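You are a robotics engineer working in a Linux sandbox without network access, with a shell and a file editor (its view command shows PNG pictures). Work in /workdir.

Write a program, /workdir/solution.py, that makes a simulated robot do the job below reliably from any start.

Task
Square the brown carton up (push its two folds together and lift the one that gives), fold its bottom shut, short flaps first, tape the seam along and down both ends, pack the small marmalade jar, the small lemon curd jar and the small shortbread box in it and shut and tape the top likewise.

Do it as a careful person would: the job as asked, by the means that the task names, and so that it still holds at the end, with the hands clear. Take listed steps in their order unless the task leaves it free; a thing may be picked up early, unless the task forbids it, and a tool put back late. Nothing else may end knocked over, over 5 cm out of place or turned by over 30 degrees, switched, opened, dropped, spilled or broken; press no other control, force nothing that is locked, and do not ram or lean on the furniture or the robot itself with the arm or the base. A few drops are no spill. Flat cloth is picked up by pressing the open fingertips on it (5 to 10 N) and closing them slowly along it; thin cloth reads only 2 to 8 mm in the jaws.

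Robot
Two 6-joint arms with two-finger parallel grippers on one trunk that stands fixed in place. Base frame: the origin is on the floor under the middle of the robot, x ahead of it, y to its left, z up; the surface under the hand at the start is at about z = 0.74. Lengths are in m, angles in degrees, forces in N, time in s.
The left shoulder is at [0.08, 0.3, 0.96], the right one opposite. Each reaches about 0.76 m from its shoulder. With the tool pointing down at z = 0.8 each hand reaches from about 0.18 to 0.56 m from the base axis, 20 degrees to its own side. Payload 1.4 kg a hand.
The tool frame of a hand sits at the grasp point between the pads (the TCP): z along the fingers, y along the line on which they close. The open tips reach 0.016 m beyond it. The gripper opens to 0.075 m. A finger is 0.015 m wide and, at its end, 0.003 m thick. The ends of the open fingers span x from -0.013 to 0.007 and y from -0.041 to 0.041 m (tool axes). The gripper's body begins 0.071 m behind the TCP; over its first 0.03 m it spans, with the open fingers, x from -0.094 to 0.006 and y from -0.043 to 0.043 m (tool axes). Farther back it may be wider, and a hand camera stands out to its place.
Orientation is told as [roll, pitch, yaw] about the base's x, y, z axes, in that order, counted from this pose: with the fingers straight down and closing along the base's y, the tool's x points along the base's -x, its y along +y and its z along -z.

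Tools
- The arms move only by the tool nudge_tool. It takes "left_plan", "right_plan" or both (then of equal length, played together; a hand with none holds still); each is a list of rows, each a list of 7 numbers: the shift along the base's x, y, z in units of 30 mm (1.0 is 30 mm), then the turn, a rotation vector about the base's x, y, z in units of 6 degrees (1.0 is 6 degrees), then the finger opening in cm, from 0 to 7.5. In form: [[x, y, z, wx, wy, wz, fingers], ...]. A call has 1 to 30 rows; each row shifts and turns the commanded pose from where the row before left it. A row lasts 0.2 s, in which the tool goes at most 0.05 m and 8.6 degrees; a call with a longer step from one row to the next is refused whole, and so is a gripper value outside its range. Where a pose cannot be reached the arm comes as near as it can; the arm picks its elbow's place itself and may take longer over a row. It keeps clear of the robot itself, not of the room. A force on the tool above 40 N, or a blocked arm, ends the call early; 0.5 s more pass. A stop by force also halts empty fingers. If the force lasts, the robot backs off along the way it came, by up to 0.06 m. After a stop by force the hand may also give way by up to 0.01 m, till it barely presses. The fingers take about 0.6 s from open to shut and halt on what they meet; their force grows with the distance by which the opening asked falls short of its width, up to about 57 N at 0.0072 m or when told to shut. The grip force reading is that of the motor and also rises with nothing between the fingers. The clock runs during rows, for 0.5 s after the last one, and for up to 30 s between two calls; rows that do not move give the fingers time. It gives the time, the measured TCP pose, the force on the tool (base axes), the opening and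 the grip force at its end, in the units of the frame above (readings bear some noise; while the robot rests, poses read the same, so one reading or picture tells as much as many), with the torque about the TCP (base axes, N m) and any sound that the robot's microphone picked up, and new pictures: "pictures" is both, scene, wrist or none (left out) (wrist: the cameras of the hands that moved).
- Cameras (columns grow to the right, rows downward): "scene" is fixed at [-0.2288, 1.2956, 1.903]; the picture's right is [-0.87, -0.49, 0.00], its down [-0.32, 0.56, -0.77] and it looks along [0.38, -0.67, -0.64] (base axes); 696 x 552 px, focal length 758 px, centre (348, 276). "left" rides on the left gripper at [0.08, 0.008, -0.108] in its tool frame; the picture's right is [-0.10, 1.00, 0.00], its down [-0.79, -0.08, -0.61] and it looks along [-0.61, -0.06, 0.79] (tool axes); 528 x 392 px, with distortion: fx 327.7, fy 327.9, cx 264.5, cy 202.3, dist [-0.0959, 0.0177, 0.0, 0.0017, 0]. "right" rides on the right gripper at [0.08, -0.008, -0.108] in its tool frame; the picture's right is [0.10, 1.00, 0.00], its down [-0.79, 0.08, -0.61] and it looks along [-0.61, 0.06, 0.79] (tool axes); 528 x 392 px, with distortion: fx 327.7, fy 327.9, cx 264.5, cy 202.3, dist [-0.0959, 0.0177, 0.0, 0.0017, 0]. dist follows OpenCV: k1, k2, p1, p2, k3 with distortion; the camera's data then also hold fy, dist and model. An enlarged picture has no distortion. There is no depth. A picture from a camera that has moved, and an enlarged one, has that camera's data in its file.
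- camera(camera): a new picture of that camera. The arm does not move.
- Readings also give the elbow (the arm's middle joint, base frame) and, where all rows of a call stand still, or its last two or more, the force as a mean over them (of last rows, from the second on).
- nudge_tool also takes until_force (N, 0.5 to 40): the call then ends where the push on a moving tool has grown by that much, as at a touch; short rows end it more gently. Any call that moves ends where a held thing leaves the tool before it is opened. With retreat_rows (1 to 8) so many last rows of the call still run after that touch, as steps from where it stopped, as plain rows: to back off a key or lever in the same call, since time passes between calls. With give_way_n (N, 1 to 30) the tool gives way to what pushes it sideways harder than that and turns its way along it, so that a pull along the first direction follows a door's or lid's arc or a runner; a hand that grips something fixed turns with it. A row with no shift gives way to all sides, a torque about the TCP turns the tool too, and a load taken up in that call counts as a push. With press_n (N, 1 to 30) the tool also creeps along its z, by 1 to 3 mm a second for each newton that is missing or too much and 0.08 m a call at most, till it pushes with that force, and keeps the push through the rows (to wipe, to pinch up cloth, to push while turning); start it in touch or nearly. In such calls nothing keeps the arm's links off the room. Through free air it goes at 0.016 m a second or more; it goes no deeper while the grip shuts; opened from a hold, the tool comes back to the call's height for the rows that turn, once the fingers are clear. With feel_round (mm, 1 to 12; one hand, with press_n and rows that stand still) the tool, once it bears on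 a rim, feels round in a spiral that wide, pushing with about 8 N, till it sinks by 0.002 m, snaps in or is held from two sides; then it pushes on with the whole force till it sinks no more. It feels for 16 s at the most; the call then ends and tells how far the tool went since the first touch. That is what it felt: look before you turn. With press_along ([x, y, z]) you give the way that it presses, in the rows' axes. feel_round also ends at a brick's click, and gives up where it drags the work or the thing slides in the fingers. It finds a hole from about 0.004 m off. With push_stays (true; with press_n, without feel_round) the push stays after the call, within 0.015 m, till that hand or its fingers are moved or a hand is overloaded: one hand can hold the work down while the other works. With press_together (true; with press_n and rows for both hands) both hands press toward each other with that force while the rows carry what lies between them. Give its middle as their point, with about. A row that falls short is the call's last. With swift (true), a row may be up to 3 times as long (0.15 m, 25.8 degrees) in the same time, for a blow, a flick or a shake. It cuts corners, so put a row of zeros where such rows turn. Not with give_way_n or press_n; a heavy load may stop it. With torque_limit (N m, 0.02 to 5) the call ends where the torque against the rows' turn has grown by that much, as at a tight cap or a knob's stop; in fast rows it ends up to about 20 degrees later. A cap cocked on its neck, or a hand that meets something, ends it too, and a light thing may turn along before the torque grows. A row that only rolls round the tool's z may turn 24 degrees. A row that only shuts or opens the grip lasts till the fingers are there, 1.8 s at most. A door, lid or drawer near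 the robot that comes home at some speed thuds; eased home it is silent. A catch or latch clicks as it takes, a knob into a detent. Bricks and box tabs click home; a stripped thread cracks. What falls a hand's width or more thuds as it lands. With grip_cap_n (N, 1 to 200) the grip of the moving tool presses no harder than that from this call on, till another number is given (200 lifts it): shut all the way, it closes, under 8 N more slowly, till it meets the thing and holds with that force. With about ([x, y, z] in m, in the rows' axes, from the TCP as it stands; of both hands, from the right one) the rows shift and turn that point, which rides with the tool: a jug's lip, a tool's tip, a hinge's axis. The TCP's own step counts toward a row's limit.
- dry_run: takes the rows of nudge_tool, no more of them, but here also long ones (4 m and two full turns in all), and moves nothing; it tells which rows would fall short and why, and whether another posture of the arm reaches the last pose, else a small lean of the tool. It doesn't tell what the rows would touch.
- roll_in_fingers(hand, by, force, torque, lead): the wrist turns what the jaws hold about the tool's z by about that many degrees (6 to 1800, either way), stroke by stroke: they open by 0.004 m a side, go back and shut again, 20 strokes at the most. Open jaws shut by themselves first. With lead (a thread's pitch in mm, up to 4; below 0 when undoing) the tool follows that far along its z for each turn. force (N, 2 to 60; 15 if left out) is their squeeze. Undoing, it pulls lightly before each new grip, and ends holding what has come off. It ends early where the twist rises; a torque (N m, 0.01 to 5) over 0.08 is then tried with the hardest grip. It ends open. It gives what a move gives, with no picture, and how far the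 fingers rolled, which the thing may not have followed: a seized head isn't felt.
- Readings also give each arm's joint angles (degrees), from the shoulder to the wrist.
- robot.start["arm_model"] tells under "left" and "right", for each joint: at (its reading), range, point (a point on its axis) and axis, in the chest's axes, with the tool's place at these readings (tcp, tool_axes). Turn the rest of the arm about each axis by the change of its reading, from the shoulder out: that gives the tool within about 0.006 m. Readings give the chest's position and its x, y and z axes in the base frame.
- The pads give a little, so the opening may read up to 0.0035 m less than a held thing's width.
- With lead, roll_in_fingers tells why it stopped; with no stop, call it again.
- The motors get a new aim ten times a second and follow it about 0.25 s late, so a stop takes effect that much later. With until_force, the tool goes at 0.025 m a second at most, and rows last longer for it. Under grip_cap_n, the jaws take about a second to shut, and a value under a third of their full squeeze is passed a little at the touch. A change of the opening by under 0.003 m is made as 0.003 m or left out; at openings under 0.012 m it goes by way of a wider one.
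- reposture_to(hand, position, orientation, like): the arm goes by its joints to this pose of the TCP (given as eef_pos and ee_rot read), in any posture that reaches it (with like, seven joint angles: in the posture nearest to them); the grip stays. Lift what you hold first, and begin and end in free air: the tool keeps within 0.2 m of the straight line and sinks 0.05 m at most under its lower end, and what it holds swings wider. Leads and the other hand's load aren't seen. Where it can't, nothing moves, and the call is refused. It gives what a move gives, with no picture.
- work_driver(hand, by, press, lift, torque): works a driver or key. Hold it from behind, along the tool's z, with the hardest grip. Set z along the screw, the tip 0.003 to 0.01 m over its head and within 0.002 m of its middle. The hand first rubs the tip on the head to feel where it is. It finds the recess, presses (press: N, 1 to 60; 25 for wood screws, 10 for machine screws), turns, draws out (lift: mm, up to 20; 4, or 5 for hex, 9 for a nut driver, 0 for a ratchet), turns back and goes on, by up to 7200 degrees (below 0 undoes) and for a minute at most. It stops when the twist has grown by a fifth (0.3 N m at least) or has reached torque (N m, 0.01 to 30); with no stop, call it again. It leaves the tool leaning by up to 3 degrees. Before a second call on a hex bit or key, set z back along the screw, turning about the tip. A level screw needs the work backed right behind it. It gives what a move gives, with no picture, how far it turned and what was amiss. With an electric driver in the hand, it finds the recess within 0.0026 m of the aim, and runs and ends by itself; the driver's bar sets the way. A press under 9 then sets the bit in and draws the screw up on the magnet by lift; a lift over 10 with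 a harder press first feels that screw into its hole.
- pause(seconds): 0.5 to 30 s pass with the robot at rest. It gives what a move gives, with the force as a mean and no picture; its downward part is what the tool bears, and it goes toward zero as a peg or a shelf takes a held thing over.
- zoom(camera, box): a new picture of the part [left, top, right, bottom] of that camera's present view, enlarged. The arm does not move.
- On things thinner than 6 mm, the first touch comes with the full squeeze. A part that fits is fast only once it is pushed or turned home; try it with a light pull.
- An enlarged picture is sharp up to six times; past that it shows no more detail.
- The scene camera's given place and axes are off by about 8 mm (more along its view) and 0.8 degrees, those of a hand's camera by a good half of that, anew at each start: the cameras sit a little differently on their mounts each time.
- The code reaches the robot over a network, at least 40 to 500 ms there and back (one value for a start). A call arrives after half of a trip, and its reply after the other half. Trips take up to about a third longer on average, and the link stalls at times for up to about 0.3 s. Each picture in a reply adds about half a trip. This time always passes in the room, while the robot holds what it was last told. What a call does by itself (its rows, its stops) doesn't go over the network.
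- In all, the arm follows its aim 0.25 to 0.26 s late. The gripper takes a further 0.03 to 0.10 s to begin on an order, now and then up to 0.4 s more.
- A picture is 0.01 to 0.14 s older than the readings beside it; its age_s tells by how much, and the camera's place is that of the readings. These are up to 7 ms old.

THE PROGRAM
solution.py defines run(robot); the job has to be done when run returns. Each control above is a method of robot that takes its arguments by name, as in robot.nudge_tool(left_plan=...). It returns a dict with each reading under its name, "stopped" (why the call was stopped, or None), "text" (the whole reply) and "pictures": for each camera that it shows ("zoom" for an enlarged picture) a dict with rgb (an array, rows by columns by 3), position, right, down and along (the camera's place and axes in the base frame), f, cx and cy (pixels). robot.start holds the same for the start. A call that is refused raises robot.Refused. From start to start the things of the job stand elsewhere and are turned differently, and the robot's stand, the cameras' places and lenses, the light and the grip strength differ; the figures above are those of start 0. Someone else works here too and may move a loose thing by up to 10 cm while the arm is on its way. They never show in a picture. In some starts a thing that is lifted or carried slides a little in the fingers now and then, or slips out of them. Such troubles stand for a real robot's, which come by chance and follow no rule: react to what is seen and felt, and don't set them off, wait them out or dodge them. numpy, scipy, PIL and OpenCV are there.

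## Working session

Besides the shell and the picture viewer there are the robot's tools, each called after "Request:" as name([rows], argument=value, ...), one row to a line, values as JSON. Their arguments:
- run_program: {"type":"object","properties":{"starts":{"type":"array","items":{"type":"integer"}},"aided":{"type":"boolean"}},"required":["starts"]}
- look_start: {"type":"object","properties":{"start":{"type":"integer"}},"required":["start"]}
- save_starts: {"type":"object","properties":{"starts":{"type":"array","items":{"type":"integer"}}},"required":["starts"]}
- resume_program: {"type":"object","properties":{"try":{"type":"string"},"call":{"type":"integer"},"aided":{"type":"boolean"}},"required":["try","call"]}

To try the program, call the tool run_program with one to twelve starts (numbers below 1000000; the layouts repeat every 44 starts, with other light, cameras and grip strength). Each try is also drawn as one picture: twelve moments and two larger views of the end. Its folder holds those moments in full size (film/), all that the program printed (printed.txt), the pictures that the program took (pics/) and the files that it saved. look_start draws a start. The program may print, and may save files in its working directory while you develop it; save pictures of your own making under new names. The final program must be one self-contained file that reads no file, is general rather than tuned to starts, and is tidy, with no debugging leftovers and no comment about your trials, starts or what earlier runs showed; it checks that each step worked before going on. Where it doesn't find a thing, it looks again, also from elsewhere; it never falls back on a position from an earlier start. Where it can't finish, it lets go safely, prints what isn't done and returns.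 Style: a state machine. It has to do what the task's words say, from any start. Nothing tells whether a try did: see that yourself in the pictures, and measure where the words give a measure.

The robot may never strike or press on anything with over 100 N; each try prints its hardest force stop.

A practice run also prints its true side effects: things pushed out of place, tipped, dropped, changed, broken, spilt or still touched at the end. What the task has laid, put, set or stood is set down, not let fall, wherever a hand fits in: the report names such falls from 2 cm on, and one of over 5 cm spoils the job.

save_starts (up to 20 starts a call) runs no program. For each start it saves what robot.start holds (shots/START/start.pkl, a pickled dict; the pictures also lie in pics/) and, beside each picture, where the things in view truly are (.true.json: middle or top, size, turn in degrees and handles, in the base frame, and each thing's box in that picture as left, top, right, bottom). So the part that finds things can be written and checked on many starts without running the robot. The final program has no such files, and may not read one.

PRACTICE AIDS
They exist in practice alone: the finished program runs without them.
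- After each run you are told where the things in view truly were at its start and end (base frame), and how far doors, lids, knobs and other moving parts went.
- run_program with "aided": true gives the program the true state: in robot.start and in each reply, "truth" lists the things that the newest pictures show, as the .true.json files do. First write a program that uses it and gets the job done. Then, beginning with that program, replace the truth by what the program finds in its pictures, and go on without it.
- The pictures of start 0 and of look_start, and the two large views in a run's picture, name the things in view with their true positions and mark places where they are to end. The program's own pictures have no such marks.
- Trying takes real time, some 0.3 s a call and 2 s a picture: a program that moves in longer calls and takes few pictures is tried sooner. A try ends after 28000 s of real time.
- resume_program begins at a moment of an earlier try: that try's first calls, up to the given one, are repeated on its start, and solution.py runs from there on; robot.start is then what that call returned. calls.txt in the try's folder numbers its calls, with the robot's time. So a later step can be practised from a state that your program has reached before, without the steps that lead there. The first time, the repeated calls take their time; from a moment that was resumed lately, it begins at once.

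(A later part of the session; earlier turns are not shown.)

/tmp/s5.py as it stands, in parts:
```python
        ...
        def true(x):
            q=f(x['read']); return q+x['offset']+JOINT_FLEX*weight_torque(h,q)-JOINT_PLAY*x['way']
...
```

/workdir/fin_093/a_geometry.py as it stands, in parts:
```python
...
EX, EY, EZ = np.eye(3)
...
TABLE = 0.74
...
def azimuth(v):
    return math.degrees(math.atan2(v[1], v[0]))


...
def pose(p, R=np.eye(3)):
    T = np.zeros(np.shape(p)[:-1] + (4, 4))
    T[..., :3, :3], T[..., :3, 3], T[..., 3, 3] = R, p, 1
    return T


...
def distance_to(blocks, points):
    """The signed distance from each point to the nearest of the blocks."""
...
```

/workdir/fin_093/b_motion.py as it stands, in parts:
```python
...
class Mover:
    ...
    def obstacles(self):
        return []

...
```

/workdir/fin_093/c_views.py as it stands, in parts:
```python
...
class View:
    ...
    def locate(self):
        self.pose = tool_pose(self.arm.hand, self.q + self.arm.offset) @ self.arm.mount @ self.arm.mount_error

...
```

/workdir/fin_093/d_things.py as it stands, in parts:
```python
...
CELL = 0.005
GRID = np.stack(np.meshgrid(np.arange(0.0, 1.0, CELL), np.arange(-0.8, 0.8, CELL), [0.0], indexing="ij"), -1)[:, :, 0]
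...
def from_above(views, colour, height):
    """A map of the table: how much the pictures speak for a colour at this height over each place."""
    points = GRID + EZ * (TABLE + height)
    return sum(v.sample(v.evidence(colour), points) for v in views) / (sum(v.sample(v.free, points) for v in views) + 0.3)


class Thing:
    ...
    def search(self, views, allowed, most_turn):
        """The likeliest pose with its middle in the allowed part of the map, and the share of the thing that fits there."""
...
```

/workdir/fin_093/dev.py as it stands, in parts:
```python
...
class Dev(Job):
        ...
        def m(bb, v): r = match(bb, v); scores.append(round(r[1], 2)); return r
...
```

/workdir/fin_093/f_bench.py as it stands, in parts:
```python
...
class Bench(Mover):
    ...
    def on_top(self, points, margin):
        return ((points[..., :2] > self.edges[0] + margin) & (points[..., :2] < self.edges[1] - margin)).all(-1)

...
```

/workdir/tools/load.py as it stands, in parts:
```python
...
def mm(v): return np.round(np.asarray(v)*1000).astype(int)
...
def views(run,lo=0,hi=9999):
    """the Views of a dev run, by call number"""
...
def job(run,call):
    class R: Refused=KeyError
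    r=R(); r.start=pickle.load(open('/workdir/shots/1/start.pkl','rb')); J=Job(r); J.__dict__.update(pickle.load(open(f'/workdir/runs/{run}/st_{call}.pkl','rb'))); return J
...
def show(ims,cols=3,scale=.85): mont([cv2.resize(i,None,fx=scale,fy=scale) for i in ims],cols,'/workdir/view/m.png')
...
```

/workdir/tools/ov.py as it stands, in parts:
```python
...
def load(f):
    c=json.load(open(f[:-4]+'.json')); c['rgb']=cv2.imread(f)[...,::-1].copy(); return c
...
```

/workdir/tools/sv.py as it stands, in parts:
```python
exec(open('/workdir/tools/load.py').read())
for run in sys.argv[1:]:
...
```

```bash
cd /workdir && sed -n '/    def survey(self)/,/    def take_stock/p' fin/g_job.py; cat > /tmp/h.py <<'E'
exec(open('/workdir/tools/load.py').read())
run='094_start51'; c=32
V=list(views(run,0,c).values()); J=job(run,c)
for v in V: v.arm=J.arms[v.hand]; v.locate()
for th in (J.flat,J.leaflet,J.gun,*J.items): print(th.name, None if th.pose is None else (mm(th.pose[:2,3]),round(azimuth(th.pose[:3,0]))))
th=J.items[1]
allowed = J.on_top(GRID, 0.04) & (distance_to(J.obstacles(th), GRID + EZ * (TABLE + 0.005)) > 0.012)
T,share=th.search(V,allowed,15); print(mm(T[:2,3]),share, 'allowed at truth',allowed[int(.428/CELL),int((.371+.8)/CELL)])
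maps=[from_above(V,colour,corners[:,2].max()) for corners,colour in th.parts]
ims=[np.repeat(np.uint8((m[::-1,::-1]+1)*127)[...,None],3,2) for m in maps+[allowed*2.-1]]
show(ims,3,1.4)
E
python3 /tmp/h.py; grep "was blocked" runs/083_start36/log.txt | cut -c1-300
```

```text
    def survey(self):
        """Look the table over, calibrate the arms by the pictures, and find everything."""
        views = self.survey_views(vec(0.01, -0.01, 0.012) * self.setbacks["survey"])
        calibrate(self.arms, views)
        for arm in self.arms.values():
            arm.goal = arm.place(self.last)
            arm.q = arm.joints(arm.goal)
        self.find_table(views)
        for thing in (self.flat, self.leaflet, self.gun, *self.items):
            if not self.search(thing, views):
                raise Trouble(f"the {thing.name} is not seen")
        self.orient_flat(views)
        self.travel(**REST)
        self.spot, self.leaflet_home = self.free_reach(), self.leaflet.pose

    def free_reach(self):
        """How far ahead the middle of the table is free."""
        foot = apply(self.leaflet.pose, [(0, y, 0) for y in np.linspace(-0.21, 0.21, 22)])
        return (foot[:, 0] + 1.5 * np.maximum(np.abs(foot[:, 1] + 0.02) - 0.12, 0)).min()

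    def leaflet_shift(self):
        return apply(inv(self.leaflet_home), self.leaflet.pose[:3, 3])[0]

    def push_leaflet(self):
        """Slide the leaflet back by its foot, not so far as to put it out of its place."""
        frame, blocks = self.leaflet.pose, self.obstacles(self.leaflet)
        way = min(MOST_LEAFLET_SHIFT - self.leaflet_shift(), LEAST_ROOM + 0.02 - self.spot)

        def finger(hand, side, ahead, height=0.024):
            return frame @ tip(vec(ahead + 0.008, side * SIDE[hand], height), leaning(heading(-20 * SIDE[hand]), 38))

        sides = {h: max((0.12, 0.15, 0.09, 0.18), key=lambda side: min(0.02, self.room(h, finger(h, side, -0.015), blocks, 0))) for h in HANDS}
        self.travel(grip=0, settle=0.003, **{h: finger(h, sides[h], -0.015) for h in HANDS})
        self.move(step=0.006, **{h: finger(h, sides[h], way) for h in HANDS})
        self.move(**{h: finger(h, sides[h], way - 0.03, 0.05) for h in HANDS})
        self.leaflet.pose = shifted(frame, frame[:3, 0] * way)
        self.spot = self.free_reach()
        self.find(self.leaflet, self.look(self.leaflet.pose[:3, 3], HANDS), HANDS)
        self.spot = self.free_reach()
        if apply(inv(frame), self.leaflet.pose[:3, 3])[0] < way / 3:
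            raise Trouble("the leaflet does not slide")

    def plan_item(self, thing, blocks, must_be_handy=False):
        """Move an item well clear of the blocks and the other things, if possible to where it can be taken with the fingers upright."""
        def cost(T):
            reach = norm((T[:3, 3] - shoulder(thing.hand)) * LEVEL)
            return apart(T, thing.pose)[0] + 5 * max(0, reach - 0.45) + 0.05 * (T[:3, 0] @ outward(thing.hand, T[:3, 3]))

        def places():
            return self.free_places(thing, blocks + grown(self.obstacles(thing)[:-2], 0.025), range(0, 360, 30), cost)

        grips, rolls = [item_grip(thing, pitch) for pitch in range(-20, 51, 10)], (0, 12, -12, 24, -24) if thing.period > 90 else (0,)
        return self.plan_shift(thing, grips, places, self.packing_grip(thing) if must_be_handy else None, rolls)

    def plan_gun(self, grips, next_grip, blocks):
        """Move the gun clear of the blocks to where it can be taken with the next grip, and as near as can be to the hand's own side."""
        def cost(T):
            return apart(T, on_table(0.36, -0.42))[0] + abs(T[1, 0]) / 20 + (0.1 * abs(T[:3, 0] @ outward("right", T[:3, 3])) if regrip else 0)

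        def places():
            return self.free_places(self.gun, blocks + grown(self.obstacles(self.gun)[:-2], 0.015), range(0, 360, 10), cost)

        regrip = next_grip is not grips[0]
        return self.plan_shift(self.gun, grips, places, next_grip)

    def gun_is_ready(self):
        return self.gun_home is not None and not self.in_the_way(self.gun) and self.takes(self.gun, [TAPING_GRIP])

    def make_room(self):
        """Move one thing out of the work's way. The gun changes its grip as it goes: for that it has to lie sideways to the arm."""
        def plans():
            if not self.gun_is_ready():
                yield self.plan_gun([TAPING_GRIP], TAPING_GRIP, zone)
                yield self.plan_gun(CARRYING_GRIPS, TAPING_GRIP, zone)
                yield not self.takes(self.gun, [TAPING_GRIP]) and self.plan_gun(CARRYING_GRIPS, TAPING_GRIP, [])
            for thing in sorted(filter(self.in_the_way, self.items), key=lambda t: t.pose[0, 3]):
                yield self.plan_item(thing, zone)
            for blocks in (zone, []):
                yield self.plan_item(self.items[0], blocks + grown(self.items[0].blocks() + self.gun.blocks(), 0.04))

        zone = self.work_zone()
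        self.shift(plans())

    def lift(self, thing, *way):
        super().lift(thing, *way)
        if thing is self.gun and self.gun_home is None:
            self.gun_home = thing.pose

    def drag_flat(self):
        """Slide the flat carton, under a fingertip of each hand, toward where it can be squared up."""
        self.see_flat()
        now, goal, blocks = self.flat_place(), self.squaring_place(), self.obstacles(self.flat)
        if any(map(self.in_the_way, self.items)):
            return
        turn = wrap(goal[2] - now[2])
        if abs(turn) > 50:
            goal, turn = vec(min(0.37, self.spot - 0.225), 0, 0), math.copysign(min(60, abs(turn) - 20), turn)
        shares = np.linspace(0, 1, 3 + int(abs(turn) / 12))
        paths = {}
        for hand in HANDS:
            s = SIDE[hand]
            tips = [vec(*(now + t * (goal - now))[:2], TABLE + 0.011) + s * 0.092 * heading(90 + (t - 0.5) * turn) for t in shares]
            options = [[tip(p, leaning(heading(-s * bearing), slant)) for p in tips] for bearing in (50, 70, 90, 110) for slant in (25, 35)]
            paths[hand] = max(options, key=lambda path: min(min(self.room(hand, T, blocks, 0), joint_margin(hand, T) / 400) for T in path))

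        def sliding(path):
            return [(B, 2.4 * unit(B[:3, 3] - A[:3, 3] + 1e-6) - EZ * 8) for A, B in zip(path, path[1:])] + [(path[-1], -EZ * 8)]

        self.travel(grip=0, **{h: shifted(p[0], EZ * 0.03) for h, p in paths.items()})
        self.move(step=0.012, **{h: [p[0], (p[0], -EZ * 8)] for h, p in paths.items()})
        self.move(step=0.012, **{h: sliding(p) for h, p in paths.items()})
        self.move(**{h: [p[-1], shifted(p[-1], EZ * 0.04)] for h, p in paths.items()})
        self.flat.pose = on_table(*goal[:2], now[2] + turn)
        self.see_flat()

    # Squaring up

    def square_up(self):
        """Stop the left fold with one hand, push the right fold at it with the other, and lift the right fold as it gives."""
        self.see_flat()
        if not self.near(self.flat_place(), self.squaring_place(), 0.035, 9):
            return
        frame = self.flat.pose

        def move(step=0.012, **paths):
            self.move(step=step, **{h: placed(frame, p) for h, p in paths.items()})

        def tip_at(hand):
            return tip_of(inv(frame) @ self.at(hand))

        stop, pusher = tip(vec(-0.182, 0, 0), aim(lean(EX, 48), -EY)), tip(vec(0.19, 0, 0), aim(lean(-EX, 35), -EY))
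        self.travel(grip=0, settle=0.003, left=frame @ shifted(stop, EZ * 0.025), right=frame @ shifted(pusher, EZ * 0.025))
        move(0.008, left=shifted(stop, -EZ * 0.008), right=shifted(pusher, -EZ * 0.008))
        stop, pusher = shifted(stop, EZ * tip_at("left")[2]), shifted(pusher, EZ * (tip_at("right")[2] + 0.005))
        move(left=(stop, -EZ * 8), right=pusher)
        move(0.006, right=shifted(pusher, -EX * 0.036))
        pusher = shifted(pusher, EX * (tip_at("right")[0] - 0.184) - EZ * 0.002)
        self.move(grip=0.8, rest=3, right=frame @ pusher)
        move(right=(pusher, -EZ * 4))
        move(left=(stop, EX * 3 - EZ * 8), right=(shifted(pusher, -EX * 0.004), -EX * 9 - EZ * 2))
        pusher = shifted(pusher, EX * (tip_at("right")[0] - tip_of(pusher)[0] + 0.002))

        def raised(angle, along=0.0, down=0.0):
            fold = 0.14 * vec(cos(angle), 0, sin(angle))
            return shifted(pusher, fold - vec(0.14, 0, 0.005)), -unit(fold + 0.2 * EX) * along - EZ * down

        move(left=(stop, EX * 21 - EZ * 8), right=(pusher, -EX * 25 - EZ * 2))
        move(0.006, right=raised(12, 25))
        move(0.008, left=[(stop, EX * push - EZ * 8) for push in (10, 6)], right=[raised(20, 14), raised(30, 9)])
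        move(left=(stop, EX * 3 - EZ * 8), right=[raised(40, 7), *(raised(angle, 6) for angle in (50, 60, 70, 80)), raised(88, down=6)])
        move(0.03, left=[shifted(stop, vec(-0.02, 0, 0.02)), shifted(stop, vec(-0.1, 0, 0.13))])
        move(right=[raised(angle, down=6) for angle in (98, 105, 113, 120, 128, 135)])
        move(right=[raised(125, down=3), raised(115, down=2), raised(105), shifted(raised(95)[0], EZ * 0.005), shifted(raised(80)[0], EZ * 0.05)])
        self.box = Box((*apply(frame, (-0.057, -0.0455, 0))[:2], self.flat_place()[2]), TALL, True, 10)
        self.take_stock()

    def stand_up(self):
        """Take the lying carton by its upper flap and stand it on the table, that end up."""
        box = self.box
        along, slant, tilts = ((0.045, 42, ((28, 0.02, 22), (26, 0, 20), (17, 0, 13), (8, 0, 6), (0, 0, 0))) if box.depth == TALL else
                               (0.03, 25, ((52, 0.012, 42), (40, 0.008, 30), (36, 0, 27), (24, 0, 18), (12, 0, 9), (0, 0, 0))))
        frame = box.back_frame()

        def reaching(cramp, off=vec(0.01, -0.005, 0.048)):
            return frame @ shifted(pinching(along, 0.045, slant, -22 - 8 * cramp), off - EY * (0.003 + 0.004 * cramp))

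        cramp = self.cramp(lambda amount: [("right", reaching(amount))])
        T = reaching(cramp, 0 * EZ)
        self.travel(grip=6, settle=0.003, right=reaching(cramp))
        self.move(step=0.015, right=T)
        self.pinch("right")
        box.lying, box.place = False, self.folding_place()
        goal = box.frame()
        edge = apply(goal, (0, -SHORT, -box.depth))
        path = [shifted(turned(goal, edge, goal[:3, 0], tilt), EZ * height) @ pinching(along, 0.045, slant, own - tilt) for tilt, height, own in tilts]
        lifted = [shifted(T, EZ * 0.03)] + [pose(T[:3, 3] + EZ * 0.1, frame[:3, :3] @ pinching(along, 0, slant, -48)[:3, :3])] * (box.depth == TALL)
        self.move(step=0.02, right=lifted + path[:-4])
        self.move(step=0.012, right=path[-4:])
        self.settle(["right"], 0.003, 1)
        if box.depth == TALL:
            self.plant()
        else:
            self.move(right=(self.goal("right"), -EZ * 4))
            self.unpinch("right")
        self.see_box()

    # Folding the flaps

    def pinch(self, hand):
        if not 0.001 < self.fingers(hand, 0) < 0.006:
            self.fingers(hand, 5)
            raise Trouble(f"the {hand} hand has not got the flap")
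        self.holding[hand] = "flap"

    def unpinch(self, hand, opening=6):
        self.move(loose=True, **{hand: self.goal(hand)})
        self.fingers(hand, opening)
        self.holding[hand] = None

    def plant(self):
        """Press the held carton down and draw it a little nearer, so that its front wall bears on the table too. The flap leans out."""
        along, across = self.box.frame()[:3, :2].T
        T = shifted(self.goal("right"), EZ * max(0, self.miss("right")[2] - 0.004))
        self.move(step=0.003, right=[(T, -EZ * 7), (shifted(turned(T, T[:3, 3], along, -3), -across * 0.006), -across * 2 - EZ * 7)])

    def lean_out(self, hand):
        """Lean the held back flap outward, so that the short flaps pass its edges. Drawing the packed carton leans it in."""
        frame = self.box.frame()
        self.move(step=0.004, **{hand: (turned(self.at(hand), apply(frame, EY * SHORT), frame[:3, 0], -8), -EZ * 4)})

    def hold_back_flap(self):
        """Pinch the back flap with the right hand and draw the carton to where its flaps are folded."""
        box, hold = self.box, pinching(0.045, 0.045, 42, 0)
        T = box.back_frame() @ pinching(0.045, 0.045, 42, box.flaps["back"])
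        self.travel(grip=6, settle=0.003, right=shifted(T, -0.06 * T[:3, 2]))
        self.move(step=0.02, right=T)
        self.pinch("right")
        box.place, box.flaps["back"] = self.folding_place(), 0.0
        self.move(step=0.012, deg=3, right=[(box.frame() @ hold, -EZ * 2), (box.frame() @ hold, -EZ * 4)])

    def bring_back(self):
        self.hold_back_flap()
        self.unpinch("right")
        self.see_box()

    def fold_left(self):
        """With the right hand holding the back flap, fold the left one in. A push far from the held wall would only shear the tube."""
        box = self.box
        if not self.holding["right"]:
            self.hold_back_flap()
            if box.depth == TALL:
                self.plant()
            else:
                self.lean_out("right")
            self.see_box()
        frame = box.back_frame()
        along = (0.05 if box.depth == TALL else 0.035) + (0, -0.005, 0.005, -0.01, 0)[self.setbacks["fold_left"]]

        def finger(angle, force=0.0, gap=0.0):
            return placed(frame, on_short_flap("left", angle, force, gap, along))

        self.travel(grip=0, settle=0.002, left=finger(0, gap=0.02)[0])
        box.place, box.skew = vec(*frame[:2, 3], box.place[2]), 0.0
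        self.move(step=0.01, left=[finger(angle, min(4, angle / 5)) for angle in (0, 15, 30, 45, 60, 75, 90, 100)])
        self.move(left=[finger(75, gap=0.01), shifted(finger(50, gap=0.02)[0], frame[:3, :3] @ vec(-0.06, 0, 0.02))])
        box.flaps["left"] = 53.0
        self.unpinch("right")
        self.see_box()
        if box.flaps["left"] < 35:
            raise Trouble("the left flap has not folded")

    def crease_left(self):
        """Squeeze the left flap right round against its wall, so that it springs back no further than level."""
        box, frame = self.box, self.box.frame()
        first = min(box.flaps["left"] - 3, 60)
        above, _, opening = creasing(first, aside=EZ * 0.03)
        self.travel(grip=opening, settle=0.003, left=frame @ above)
        self.move(step=0.012, left=placed(frame, [creasing(first), creasing(70, 2), *(creasing(angle, 3) for angle in (90, 105, 120, 135))]))
        self.move(step=0.004, rest=2, loose=True, left=placed(frame, [creasing(150, 1), creasing(160), creasing(172)]))
        self.move(step=0.02, loose=True, left=placed(frame, [*map(creasing, (150, 130, 105)), creasing(80, aside=EZ * 0.01), creasing(80, aside=vec(-0.02, 0, 0.045))]))
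        box.flaps["left"] = 90.0
        self.see_box()
        if box.flaps["left"] < 75:
            raise Trouble("the left flap springs back")
        box.creased = True

    def fold_right(self):
        """With the left hand holding the back flap, fold the right flap in and trap it under the back flap."""
        box = self.box
        frame, first = box.back_frame(), box.flaps["back"] if box.flaps["back"] > 12 else 0.0

        def held(angle, down=5.0):
            return holding_back(angle), -EZ * down

        T = frame @ held(first)[0]
< truncated lines 276-291 >
...015, 0.085), vec(0.07, -0.08, 0.09))])
        box.place, box.flaps["back"], box.flaps["right"] = self.taping_place(), 40.0, 88.0
        self.pinch_frame = box.frame()
        if box.depth == TALL:
            # Dragging shears the tube till the short flaps' corners jam the long flaps' hinges. A short stroke back frees them.
            beyond = shifted(self.pinch_frame, self.pinch_frame[:3, 0] * (0.009, 0.013, 0.006)[self.setbacks["fold_long"] % 3])
            self.move(step=0.01, deg=3, left=placed(beyond, [held(40, 2.5), held(38, 7)]))
            self.move(step=0.003, left=placed(self.pinch_frame, [held(38, 7), held(44)]))
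        else:
            self.move(step=0.01, deg=3, left=placed(self.pinch_frame, [held(44, 2.5), held(44)]))
        self.see_box()
        if box.flaps["right"] < 60 or box.flaps["back"] < 20:
            raise Trouble("the right flap is not held down")

    def fold_front(self):
        """Push the front flap down against the left hand's hold. It may wedge on the short flaps' edges at first, till the tube gives."""
        frame, hold = self.box.frame(), self.goal("left")
        across, first = frame[:3, 1], max(0.0, self.box.flaps["front"] - 8)

        def push(*stages):
            pushes = placed(frame, [on_front_flap(angle, force) for angle, force in stages])
            braces = [(-0.8 * across * (force @ across), (tip_of(T) - tip_of(hold)) * LEVEL) for T, force in pushes]
            self.move(step=0.012, left=[(hold, np.r_[force - EZ * 7, np.cross(lever, force)]) for force, lever in braces], right=pushes)

        self.travel(grip=0, settle=0.003, right=frame @ on_front_flap(first, gap=0.02)[0])
        if first < 25:
            push((first, 0), (first / 2 + 15, 3), (33, 5))
            for force in (9, 13, 17)[:self.setbacks["fold_long"] * (self.box.depth == LOW)]:
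                if self.miss("right") @ across < 0.008:
                    push((33, force))
        push(*[(angle, np.interp(angle, (30, 75, 90), (5, 9, 12))) for angle in np.linspace(max(first, 45), 90, 4)])
        if abs(self.miss("right")[2]) > 0.014 or self.miss("right") @ across < -0.014:
            raise Trouble("the front flap does not go down")

    def fold_long(self):
        """Fold the front flap down with the right hand, then the back flap with the left, which ends up holding both."""
        box, frame = self.box, self.box.frame()
        across = frame[:3, 1]
        self.fold_front()
        eased_off = self.pinch_frame @ holding_back(25)
        self.move(step=0.012, left=(eased_off, -EZ))
        self.unpinch("left", 3)
        self.move(left=shifted(eased_off, -0.055 * eased_off[:3, 2]))
        box.flaps.update(front=90.0, back=25.0)
        self.travel(grip=4.6, left=frame @ shifted(across_seam(22, gap=0.015), EZ * 0.02))
        self.move(left=frame @ across_seam(22, gap=0.01))
        self.settle(["left"], 0.003, 1)
        box.touch_up(self.view("left"))
        frame, front = box.frame(), self.goal("right")
        left = [(shifted(across_seam(angle, roll), -EY * sway), pushing("back", angle) * force)
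                for angle, roll, sway, force in ((22, -10, 0, 0), (32, -10, 0.002, 2), (45, -10, 0.005, 5), (60, -10, 0.006, 7), (75, -10, 0.005, 9), (90, -8, 0.003, 11))]
        right = [(front, across * brace - EZ * force) for brace, force in ((0, 12), (0, 13), (2, 13), (2, 13), (1, 13), (0, 9))]
        self.move(step=0.012, left=placed(frame, left + [(across_seam(90), -EZ * 16)]), right=right)
        if abs(self.miss("left")[2]) > 0.014 or self.miss("left") @ across > 0.018:
            raise Trouble("the back flap does not go down")
        self.move(right=[front, shifted(front, EZ * 0.03), shifted(front, frame[:3, :3] @ vec(0.07, -0.03, 0.05))])
        self.move(deg=3, left=(frame @ across_seam(90, slant=42), -EZ * 15))
        box.flaps["back"], self.holding["left"] = 90.0, "seam"
        self.see_box()
        if min(box.flaps["front"], box.flaps["back"]) < 70:
            raise Trouble("the long flaps are not both down")
        if box.depth == TALL:
            self.true_up()

    def true_up(self):
        """Push on the ends of both long flaps at once. That brings them into line, and the walls square, before they are taped."""
        frame, hold = self.box.frame(), self.goal("left")
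        clear = frame @ at_flap_ends(0.015)[0]
        self.travel(grip=2.4, settle=0.003, right=clear)
        forces = (0, 4, 8, 4, 0)
        self.move(step=0.006, left=[(hold, frame[:3, 0] * force / 2 - EZ * 14) for force in forces], right=placed(frame, [at_flap_ends(0, force) for force in forces]))
        self.move(right=[clear, shifted(clear, EZ * 0.03)])
        self.see_box()

    # Taping

    def take_gun(self):
        """Pick the gun up and bring its roller near the carton's right end."""
        box, gun = self.box, self.gun
        if not self.takes(gun, [TAPING_GRIP]):
            return self.make_room()
        self.lift(gun, *self.takes(gun, [TAPING_GRIP])[0])
        self.move(right=eased("right", shifted(self.goal("right"), EZ * 0.08)))
        if not self.holding["left"]:
            self.see_box()
            T = box.frame() @ tip(vec(-0.075, 0, 0.004), leaning(EX, 38))
            self.travel(grip=4.6, left=shifted(T, EZ * 0.025))
            self.move(step=0.01, left=[(T, -EZ * 2), (T, -EZ * 14)])
            self.holding["left"] = "seam"
        self.travel(right=box.frame() @ taping(-0.17, -0.03, 5)[0])
        self.check_held(gun)

    def tape(self):
        """Lay a strip up the right end and along the seam while the left hand holds the carton, and cut it beyond the left end."""
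        box, gun = self.box, self.gun
        frame, hold, press = box.frame(), self.goal("left"), 10 + 2 * min(2, self.setbacks["tape"] + box.strips // 2)

        def roll(stations, braces=(), step=0.006, rest=0):
            holder = {"left": [(hold, frame[:3, 0] * force - EZ * 14) for force in braces]} if braces else {}
            self.move(step=step, rest=rest, right=placed(frame, stations), **holder)
            return apply(inv(frame) @ self.at("right") @ inv(TAPING_GRIP), ROLLER) * vec(-1, 1, 1) - EZ * 0.002

        roll([taping(-0.14, -0.052, 5)], step=0.015)
        self.settle(["right"])
        self.heard = ""
        wall = roll([taping(-0.116, -0.052, 5), taping(-0.112, -0.052, 5, 7)], (0, 3.5), rest=1)[0]
        if not -0.135 < wall < -0.09:
            raise Trouble("the roller does not meet the carton's end")
        climb = ((-0.003, -0.01, 8, 7), (-0.003, 0.002, 10, 7), (-0.001, 0.015, 13, 3), (0.011, 0.028, 15, 1))
        roll([taping(wall + run, *rest) for run, *rest in climb], (3.5, 3.5, 2, 0))
        end_taped, self.heard = "rip" in self.heard, ""
        top = min(roll([taping(wall + 0.025, 0.028, 20), taping(wall + 0.025, 0.012, 22), taping(wall + 0.025, 0.012, 22, 1, 6)])[2], 0.03)
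        if min(top, roll([taping(wall + 0.03, top, 23, 1, press), taping(wall + 0.058, top, 30, 1, press)])[2]) < -0.01:
            raise Trouble("the roller is not on the carton's top")
        if "rip" not in self.heard:
            raise Trouble("the tape has not taken on the carton's top")
        end_taped = end_taped and "snap" not in self.heard
        self.move(step=0.04, deg=8, left=[hold, *(shifted(hold, frame[:3, :3] @ way) for way in (vec(-0.03, 0, 0.02), vec(-0.16, 0, 0.06)))])
        self.holding["left"] = None
        self.travel(left=REST["left"])
        self.heard = ""
        roll([taping(wall + 0.11, top, 40, 0, press), taping(wall + 0.215, top, 45, 0, press), taping(wall + 0.235, top, 45), taping(wall + 0.255, top - 0.03, 45)], step=0.008)
        seam_taped = "rip" in self.heard
        for slant in (25, 10, -5, -20):
            if "snap" not in self.heard:
                roll([taping(wall + 0.255, top - 0.03, slant)], step=0.03)
        box.taped["right"], box.strips = end_taped and seam_taped, box.strips + seam_taped
        if box.taped["right"] and not box.taped["left"]:
            box.swap_ends()
        self.unsure = not all(box.taped.values())
        roll([taping(0.165, 0, 15), taping(0.16, 0.07, 15), taping(-0.1, 0.09, 15)], step=0.04)
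        self.set_down(gun, gun.pose)
        if not (end_taped and seam_taped):
            raise Trouble("the tape has not taken on the carton's " + ("seam" if end_taped else "end"))

    def inspect_seam(self):
        """See that the strips cover the whole seam. If they do not, another one is laid."""
        box = self.box
        if box.bare_length(self.see_box()) > 0.02 and box.strips < MOST_STRIPS:
            box.taped["right"] = False
            raise Trouble("a part of the seam is bare")
        box.sealed = True

    def steer(self):
        """Turn and shift the shut carton by two opposite corners, as far toward its goal as one stroke goes."""
        box, goal = self.box, self.steering_goal()
        if box.sealed and abs(wrap(goal[2] - box.place[2])) > 90:
            box.swap_ends()
        turn = (goal[2] - box.place[2] + 120) % 360 - 120
        way, options = math.copysign(1, turn), []
        for diagonal, bearing in ((-9.6, box.place[2] + 45), (9.6, box.place[2] - 45)):
            bearing = 90 + wrap(bearing - 90, 180)
            stroke = way * np.clip(47 - way * (bearing - 90), 0, abs(turn))
            options.append((abs(stroke) - 100 * (abs(bearing - 90) > 55) - abs(bearing - 90) / 99, diagonal, bearing, stroke))
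        _, diagonal, bearing, stroke = max(options)
        tall = box.depth == TALL
        end = vec(*(goal[:2] if stroke == turn else (min(0.345 if tall else 0.37, self.spot - 0.145), 0)), box.place[2] + stroke)

        def stations(hand, share, gap, cramp, height=-0.038, force=0.0):
            at = bearing + share * stroke
            foot = vec(*(box.place + share * (end - box.place))[:2], TABLE)
            return shifted(round_corner(hand, at, diagonal, box.depth + height, gap, cramp), foot), -SIDE[hand] * force * heading(at + diagonal)

        force, shares = 2.5 if tall else 4.0, np.linspace(0, 1, 3 + int(abs(stroke) / 12))
        cramp = self.cramp(lambda amount: [(h, stations(h, share, 0.018, amount)[0]) for h in HANDS for share in (0, 1)])
        self.travel(grip=6, **{h: stations(h, 0, 0.02, cramp, 0.02)[0] for h in HANDS})
        self.move(**{h: stations(h, 0, 0.016, cramp) for h in HANDS})
        self.move(step=0.01, rest=1, loose=True, **{h: [stations(h, 0, 0, cramp, force=push) for push in (0, force)] for h in HANDS})
        self.move(step=0.02, deg=7, loose=True, **{h: [stations(h, share, 0, cramp, force=force) for share in shares[1:]] for h in HANDS})
        self.move(step=0.02, loose=True, **{h: [stations(h, 1, 0.003, cramp), stations(h, 1, 0.016, cramp), stations(h, 1, 0.02, cramp, 0.02)] for h in HANDS})
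        box.place = end
        self.see_box()

    def roll_over(self):
        """Clamp the carton between both hands and roll it away onto its back wall."""
        box = self.box
        end = vec(min(0.41, self.spot - 0.105), 0, box.place[2])

        def stations(hand, angle, cramp, gap=0.0, back=0.0, force=0.0):
            foot = on_table(*(box.place + (end - box.place) * angle / 90))
            return placed(foot, (on_end_corner(hand, angle, gap, back, cramp), SIDE[hand] * EX * force))

        cramp = self.cramp(lambda amount: [(h, stations(h, 0, amount, 0.016, 0.008)[0]) for h in HANDS])
        self.travel(grip=6, settle=0.004, **{h: stations(h, 0, cramp, 0.016, 0.008)[0] for h in HANDS})
        self.move(step=0.01, rest=1, loose=True, **{h: [stations(h, 0, cramp, force=push) for push in (0, 8)] for h in HANDS})
        self.move(step=0.015, deg=5, loose=True, **{h: [stations(h, angle, cramp, force=8) for angle in (10, 22, 35, 45, 60, 75, 90)] for h in HANDS})
        self.move(step=0.02, deg=8, loose=True, **{h: [stations(h, 90, cramp, *off) for off in ((0.002, 0), (0.012, 0.012), (0.025, 0.05))] for h in HANDS})
        taped, self.box = box, Box((*apply(on_table(*end), -0.0125 * EY)[:2], end[2]), LOW, True)
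        views = self.see_box()
        if taped.match(views)[0] > agreement(views, self.box.shape(self.box.numbers()))[0]:
            self.box = taped
            raise Trouble("the carton has not rolled over")

    # Packing

    def packing_grip(self, thing):
        return item_grip(thing, 0 if thing.period > 90 else 10)

    def pack(self):
        """Put the next item in, first fetching it nearer if it cannot be taken with the fingers upright."""
        box, thing = self.box, next(t for t in self.items if t not in self.packed)
        hand, grip = thing.hand, self.packing_grip(thing)
        ways = self.takes(thing, [grip])
        if not ways:
            return self.shift([self.plan_item(thing, [], True)])
        self.lift(thing, *ways[0])
        self.see_box()
        places = placed(on_table(*box.place), packing_way(thing, len(self.packed) - 1))
        path = [eased(hand, T @ grip) for T in places]
        self.travel(settle=0.003, **{hand: path[0]})
        self.check_held(thing)
        self.move(step=0.015, **{hand: path[1:-1]})
        self.check_held(thing)
        self.move(step=0.008, loose=True, **{hand: path[-1]})
        if self.miss(hand)[2] > 0.015:
            self.move(step=0.015, **{hand: path[-2::-1]})
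            raise Trouble(f"the {thing.name} does not reach the carton's bottom")
        self.release(thing, 6.1)
        self.packed.append(thing)
        above = eased(hand, shifted(path[0], box.frame()[:3, 1] * 0.04 * (hand == "left")))
        self.move(step=0.025, loose=True, **{hand: [shifted(path[-1], places[-1][:3, 2] * 0.04), path[1], path[0], (above, 0 * EZ, 7.5)]})
        self.see_box()

    # Ending

    def return_gun(self):
        """Put the gun back where it lay, changing the grip on the way, and see that it is there."""
        homes = [shifted(self.gun_home, vec(x, y, 0)) for y in (0, -0.012, 0.012, -0.024) for x in (0, -0.015, 0.015)]
        self.shift([self.plan_shift(self.gun, CARRYING_GRIPS, homes.copy) or self.plan_gun([TAPING_GRIP], CARRYING_GRIPS[0], [])])
        self.find(self.gun, self.look(self.gun.pose[:3, 3], ["right"], (65, 55)), ["right"])

    def take_stock(self):
carton (array([476,  31]), 81)
leaflet (array([380, 192]), -8)
tape gun (array([ 554, -406]), 14)
shortbread box (array([ 445, -218]), -28)
lemon curd jar None
marmalade jar None
[717   0] -0.045911452167853584 allowed at truth False
   TEXT left joints allow a turn about the tool's z of: [20.0, -150.0] | right joints allow a turn about the tool's z of: [180.0, -60.0] | stops so far: 1 | stopped in row 14 (left hand): the arm was blocked; the commanded pose is now the measured one
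   c420 t760 fold_long:1698<<module>:74 L[0, -1, 0] a0 f[1, 0, -2] w3 R[0, 0, -1] a0 f[-1, 0, 2] w0 stopped in row 14 (left hand): the arm was blocked; the commanded pose is now the measured one
!! TROUBLE fold_long stopped in row 14 (left hand): the arm was blocked ['fold_long:1698', 'move:537', 'send:1971', 'send:515']
```

View /workdir/view/m.png

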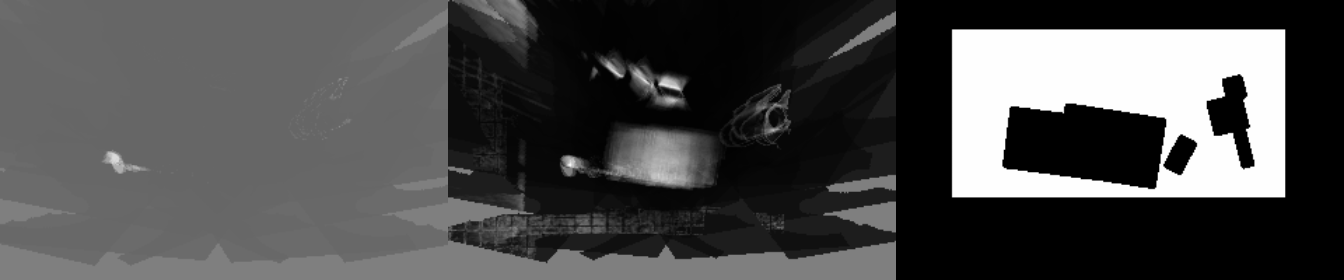

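```bash
cd /workdir && grep calibrate runs/094_start69/log.txt runs/094_start60/log.txt runs/089_start75/log.txt runs/094_start65/log.txt; grep -h -A3 "shortbread" shots/25/pics/000_scene.true.json | head -5; python3 - <<'E'
import json,glob
for n in (25,21,16,7):
    for f in glob.glob(f'/workdir/shots/{n}/pics/*.true.json'):
        for t in json.load(open(f))['things']:
            if 'shortbread' in t['name']: print(n,{k:v for k,v in t.items() if k!='box'}); break
xs=[]
for n in range(44):
    d={}
    for f in glob.glob(f'/workdir/shots/{n}/pics/*.true.json'):
        for t in json.load(open(f))['things']: d[t['name']]=t
    xs.append((n,d.get('carton leaflet',{}).get('centre'),d.get('brown carton',{}).get('centre')))
print([(n,a[0],b and b[0]) for n,a,b in xs if a])
E
sed -n '/^def item_grip/,/^$/p' fin/e_box.py; sed -n '/    def fingers/,/^$/p' fin/b_motion.py; grep -B4 -A2 "FIND c313" runs/094_start69/log.txt | cut -c1-200; sed -n '/FIND c313/,/TROUBLE/p' runs/094_start69/log.txt | cut -c1-200; sed -n '/    def take_stock/,$p' fin/g_job.py
```

```text
runs/094_start69/log.txt:calibrate 3567 0.31 [[-0.2, 1.5, -1.6, 2.3, 1.0, -2.3], [-0.1, -1.1, 0.9, -2.5, -1.1, -0.2]]
runs/094_start60/log.txt:calibrate 3799 0.32 [[0.7, -2.9, 2.8, -5.9, -1.0, 1.1], [-0.8, 1.4, -1.4, 2.0, 0.8, -2.5]]
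runs/089_start75/log.txt:calibrate 3112 0.33 [[0.9, -0.3, 0.4, -1.1, 1.3, -2.8], [-0.6, 2.0, -2.6, 3.6, 0.3, -1.1]]
runs/094_start65/log.txt:calibrate 3241 0.31 [[-0.3, 1.0, -1.1, 1.3, -0.4, 1.9], [-1.2, 1.9, -2.1, 3.3, -2.2, 0.4]]
{"time_s": 0.0, "things": [{"name": "brown carton", "centre": [0.41, -0.03, 0.742], "size": [0.2, 0.091, 0.004], "yaw": -90.0, "tilt": 0, "foot_top_z": [0.74, 0.743]}, {"name": "small marmalade jar", "centre": [0.587, 0.06, 0.771], "size": [0.052, 0.052, 0.062], "yaw": 61.0, "tilt": 0, "foot_top_z": [0.74, 0.802], "box": [419, 190, 453, 238]}, {"name": "brown carton inside", "top": [0.37, -0.03, 0.813], "size": [0.188, 0.128], "yaw": -90.0}, {"name": "small lemon curd jar", "centre": [0.494, 0.149, 0.771], "size": [0.052, 0.052, 0.062], "yaw": -113.0, "tilt": 0, "foot_top_z": [0.74, 0.802], "box": [346, 172, 378, 218]}, {"name": "small shortbread box", "centre": [0.355, -0.333, 0.76], "size": [0.11, 0.05, 0.04], "yaw": -170.0, "tilt": 0, "foot_top_z": [0.74, 0.78], "box": [332, 415, 445, 512]}, {"name": "brown carton left bottom flap", "centre": [0.333, 0.0, 0.748], "handles": [[0.305, -0.022, 0.749]], "moves": "turns", "axis": [0.0, -1.0, 0.03], "pivot": [0.368, 0.0, 0.748], "now": 0.0, "shut_open": [90.0, 0.0], "box": [257, 251, 328, 318]}, {"name": "brown carton back bottom flap", "centre": [0.329, -0.17, 0.751], "handles": [[0.301, -0.202, 0.751]], "moves": "turns", "axis": [0.0, -1.0, 0.0], "pivot": [0.364, -0.17, 0.751], "now": 0.0, "shut_open": [90.0, 0.0], "box": [277, 309, 375, 435]}, {"name": "brown carton left wall", "centre": [0.41, 0.0, 0.748], "moves": "turns", "axis": [-1.0, 0.0, 0.0], "pivot": [0.41, -0.07, 0.749], "now": 2.0, "shut_open": [90.0, 0.0], "box": [302, 239, 386, 306]}, {"name": "brown carton front bottom flap", "centre":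 [0.329, -0.03, 0.742], "handles": [[0.301, 0.002, 0.742]], "moves": "turns", "axis": [0.0, 1.0, 0.0], "pivot": [0.364, -0.03, 0.742], "now": 0.0, "shut_open": [90.0, 0.0], "box": [255, 262, 325, 354]}, {"name": "brown carton right bottom flap", "centre": [0.333, -0.2, 0.744], "handles": [[0.305, -0.178, 0.743]], "moves": "turns", "axis": [0.0, 1.0, -0.03], "pivot": [0.368, -0.2, 0.744], "now": -0.0, "shut_open": [90.0, 0.0], "box": [320, 419, 375, 436]}, {"name": "brown carton back wall", "centre": [0.41, -0.17, 0.751], "moves": "turns", "axis": [-1.0, 0.0, 0.0], "pivot": [0.41, -0.27, 0.749], "now": 178.0, "shut_open": [90.0, 0.0], "box": [325, 292, 449, 421]}, {"name": "brown carton right wall", "centre": [0.41, -0.2, 0.744], "moves": "turns", "axis": [-1.0, 0.0, 0.0], "pivot": [0.41, -0.13, 0.743], "now": 2.0, "shut_open": [90.0, 0.0], "box": [378, 402, 446, 422]}, {"name": "brown carton left top flap", "centre": [0.487, 0.0, 0.748], "handles": [[0.515, 0.0, 0.748]], "moves": "turns", "axis": [0.0, 1.0, -0.03], "pivot": [0.452, 0.0, 0.748], "now": 0.0, "shut_open": [90.0, 0.0], "box": [354, 231, 431, 292]}, {"name": "brown carton front top flap", "centre": [0.491, -0.03, 0.742], "handles": [[0.519, -0.03, 0.742]], "moves": "turns", "axis": [0.0, -1.0, 0.0], "pivot": [0.456, -0.03, 0.742], "now": 0.0, "shut_open": [90.0, 0.0], "box": [388, 233, 432, 294]}, {"name": "brown carton back top flap", "centre": [0.491, -0.17, 0.751], "handles": [[0.519, -0.17, 0.751]], "moves": "turns", "axis": [0.0, 1.0, 0.0], "pivot": [0.456, -0.17, 0.751], "now": 0.0, "shut_open": [90.0, 0.0], "box": [389, 283, 500, 398]}, {"name": "brown carton right top flap", "centre": [0.487, -0.2, 0.744], "handles": [[0.515, -0.2, 0.744]], "moves": "turns", "axis": [0.0, -1.0, 0.03], "pivot": [0.452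, -0.2, 0.744], "now": -0.0, "shut_open": [90.0, 0.0], "box": [449, 385, 497, 400]}]}
25 {'name': 'small shortbread box', 'centre': [0.355, -0.333, 0.76], 'size': [0.11, 0.05, 0.04], 'yaw': -170.0, 'tilt': 0, 'foot_top_z': [0.74, 0.78]}
25 {'name': 'small shortbread box', 'centre': [0.355, -0.333, 0.76], 'size': [0.11, 0.05, 0.04], 'yaw': -170.0, 'tilt': 0, 'foot_top_z': [0.74, 0.78]}
25 {'name': 'small shortbread box', 'centre': [0.355, -0.333, 0.76], 'size': [0.11, 0.05, 0.04], 'yaw': -170.0, 'tilt': 0, 'foot_top_z': [0.74, 0.78]}
21 {'name': 'small shortbread box', 'centre': [0.462, -0.14, 0.76], 'size': [0.11, 0.05, 0.04], 'yaw': 178.0, 'tilt': 0, 'foot_top_z': [0.74, 0.78]}
21 {'name': 'small shortbread box', 'centre': [0.462, -0.14, 0.76], 'size': [0.11, 0.05, 0.04], 'yaw': 178.0, 'tilt': 0, 'foot_top_z': [0.74, 0.78]}
21 {'name': 'small shortbread box', 'centre': [0.462, -0.14, 0.76], 'size': [0.11, 0.05, 0.04], 'yaw': 178.0, 'tilt': 0, 'foot_top_z': [0.74, 0.78]}
16 {'name': 'small shortbread box', 'centre': [0.473, -0.183, 0.76], 'size': [0.11, 0.05, 0.04], 'yaw': 16.0, 'tilt': 0, 'foot_top_z': [0.74, 0.78]}
16 {'name': 'small shortbread box', 'centre': [0.473, -0.183, 0.76], 'size': [0.11, 0.05, 0.04], 'yaw': 16.0, 'tilt': 0, 'foot_top_z': [0.74, 0.78]}
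16 {'name': 'small shortbread box', 'centre': [0.473, -0.183, 0.76], 'size': [0.11, 0.05, 0.04], 'yaw': 16.0, 'tilt': 0, 'foot_top_z': [0.74, 0.78]}
7 {'name': 'small shortbread box', 'centre': [0.447, -0.22, 0.76], 'size': [0.11, 0.05, 0.04], 'yaw': 152.0, 'tilt': 0, 'foot_top_z': [0.74, 0.78]}
7 {'name': 'small shortbread box', 'centre': [0.447, -0.22, 0.76], 'size': [0.11, 0.05, 0.04], 'yaw': 152.0, 'tilt': 0, 'foot_top_z': [0.74, 0.78]}
7 {'name': 'small shortbread box', 'centre': [0.447, -0.22, 0.76], 'size': [0.11, 0.05, 0.04], 'yaw': 152.0, 'tilt': 0, 'foot_top_z': [0.74, 0.78]}
[(2, 0.682, 0.297), (8, 0.757, 0.379), (14, 0.61, 0.282), (15, 0.686, 0.425), (22, 0.571, 0.257), (23, 0.709, 0.383), (27, 0.689, 0.352), (28, 0.603, 0.342), (30, 0.708, 0.451), (34, 0.638, 0.297), (36, 0.564, 0.312), (40, 0.665, 0.372), (42, 0.628, None), (43, 0.636, 0.333)]
def item_grip(thing, pitch):
    return pose(EZ * (0.054 if thing.period < 90 else 0.036), leaning(-EX, pitch))

    def fingers(self, hand, opening, force=200):
        self.arms[hand].grip = opening
        self.send({hand: [(self.arms[hand].told, opening)] * 3}, True, grip_cap_n=force)
        return self.width(hand)
   c309 t654 travel:562<look:1127 L[1, 4, 2] a1 f[2, -1, 3] w74 R[2, 4, 5] a2 f[4, 1, 5] w74 
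  BOX c311 exp[370, 0][-85, 2, 5, 4, 1, 3] est[370, 4][-84, 1, 5, 4, 3, 5]  sc[0.93] 6s | no truth
== c311 t654 real914 pack
   c312 t659 travel:562<lift:1240 R[0, 1, -1] a1 f[0, 2, 4] w74 
  FIND c313 shortbread box [361, -344] -> [361, -351] 11 share 0.77 | true [0] None None
   c314 t662 lift:1248<lift:1497 R[1, 0, -1] a0 f[1, 2, 4] w74 
   c315 t664 fingers:577<lift:1250 R[6, 1, 0] a2 f[3, 3, 6] w56 
  FIND c313 shortbread box [361, -344] -> [361, -351] 11 share 0.77 | true [0] None None
   c314 t662 lift:1248<lift:1497 R[1, 0, -1] a0 f[1, 2, 4] w74 
   c315 t664 fingers:577<lift:1250 R[6, 1, 0] a2 f[3, 3, 6] w56 
   c316 t666 fingers:577<lift:1252 R[6, 0, 0] a2 f[2, 2, 3] w74 
!! TROUBLE pack the shortbread box is not held right ['pack:1907', 'shift:1293', 'lift:1497', 'lift:1253']
    def take_stock(self):
        """See afresh how the carton lies."""
        self.unsure = False
        if self.box is not None and self.box.lying and self.box.depth == TALL:
            views = self.look(self.box.middle(), HANDS)
            T, share = self.flat.refine(views, self.flat.pose)
            if share > 0.6 and agreement(views, [(apply(T, self.flat.parts[0][0]), "card")])[0] > self.box.match(views)[0]:
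                self.flat.pose, self.box = T, None
                raise Trouble("the carton is still flat")
        if self.box is not None:
            self.see_box()

    def find_slipped(self):
        """Find what has slipped from the fingers. What left them over the open carton and is nowhere on the table lies in the carton."""
        thing = self.slipped[0]
        try:
            self.find(thing, self.look(thing.pose[:3, 3], [thing.hand], (50,)), [thing.hand])
        except Trouble:
            if thing is self.gun or self.box is None or norm(thing.pose[:2, 3] - self.box.place[:2]) > 0.12:
                raise
            self.packed.append(thing)
        self.slipped.remove(thing)

    def let_go(self, hands=HANDS):
        """Set down what the hands carry, open them and take them clear."""
        self.unsure = self.box is not None
        for hand in hands[::-1]:
            for action in (self.put_by, self.put_by, self.withdraw, self.rise, self.withdraw):
                try:
                    action(hand)
                except (Trouble, self.robot.Refused):
                    continue
                if action == self.withdraw:
                    break

    def put_by(self, hand):
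        thing = self.holding[hand]
        if isinstance(thing, Thing):
            if self.still_held(thing):
                self.rise(hand)
                return self.set_down(thing, thing.pose)
            thing.pose = on_table(*(self.at(hand) @ inv(self.grip_on))[:2, 3], azimuth(thing.pose[:3, 0]))
            self.slipped.append(thing)
            self.arms[hand].carry()
        if thing == "flap":
            self.unpinch(hand, 3)
            self.move(loose=True, **{hand: eased(hand, shifted(self.goal(hand), -0.06 * self.goal(hand)[:3, 2]))})
        elif thing:
            self.unpinch(hand)

    def rise(self, hand):
        self.move(loose=True, **{hand: eased(hand, shifted(self.goal(hand), EZ * 0.07))})

    def withdraw(self, hand):
        self.travel(**{hand: REST[hand]})


def run(robot):
    Job(robot).run()
```

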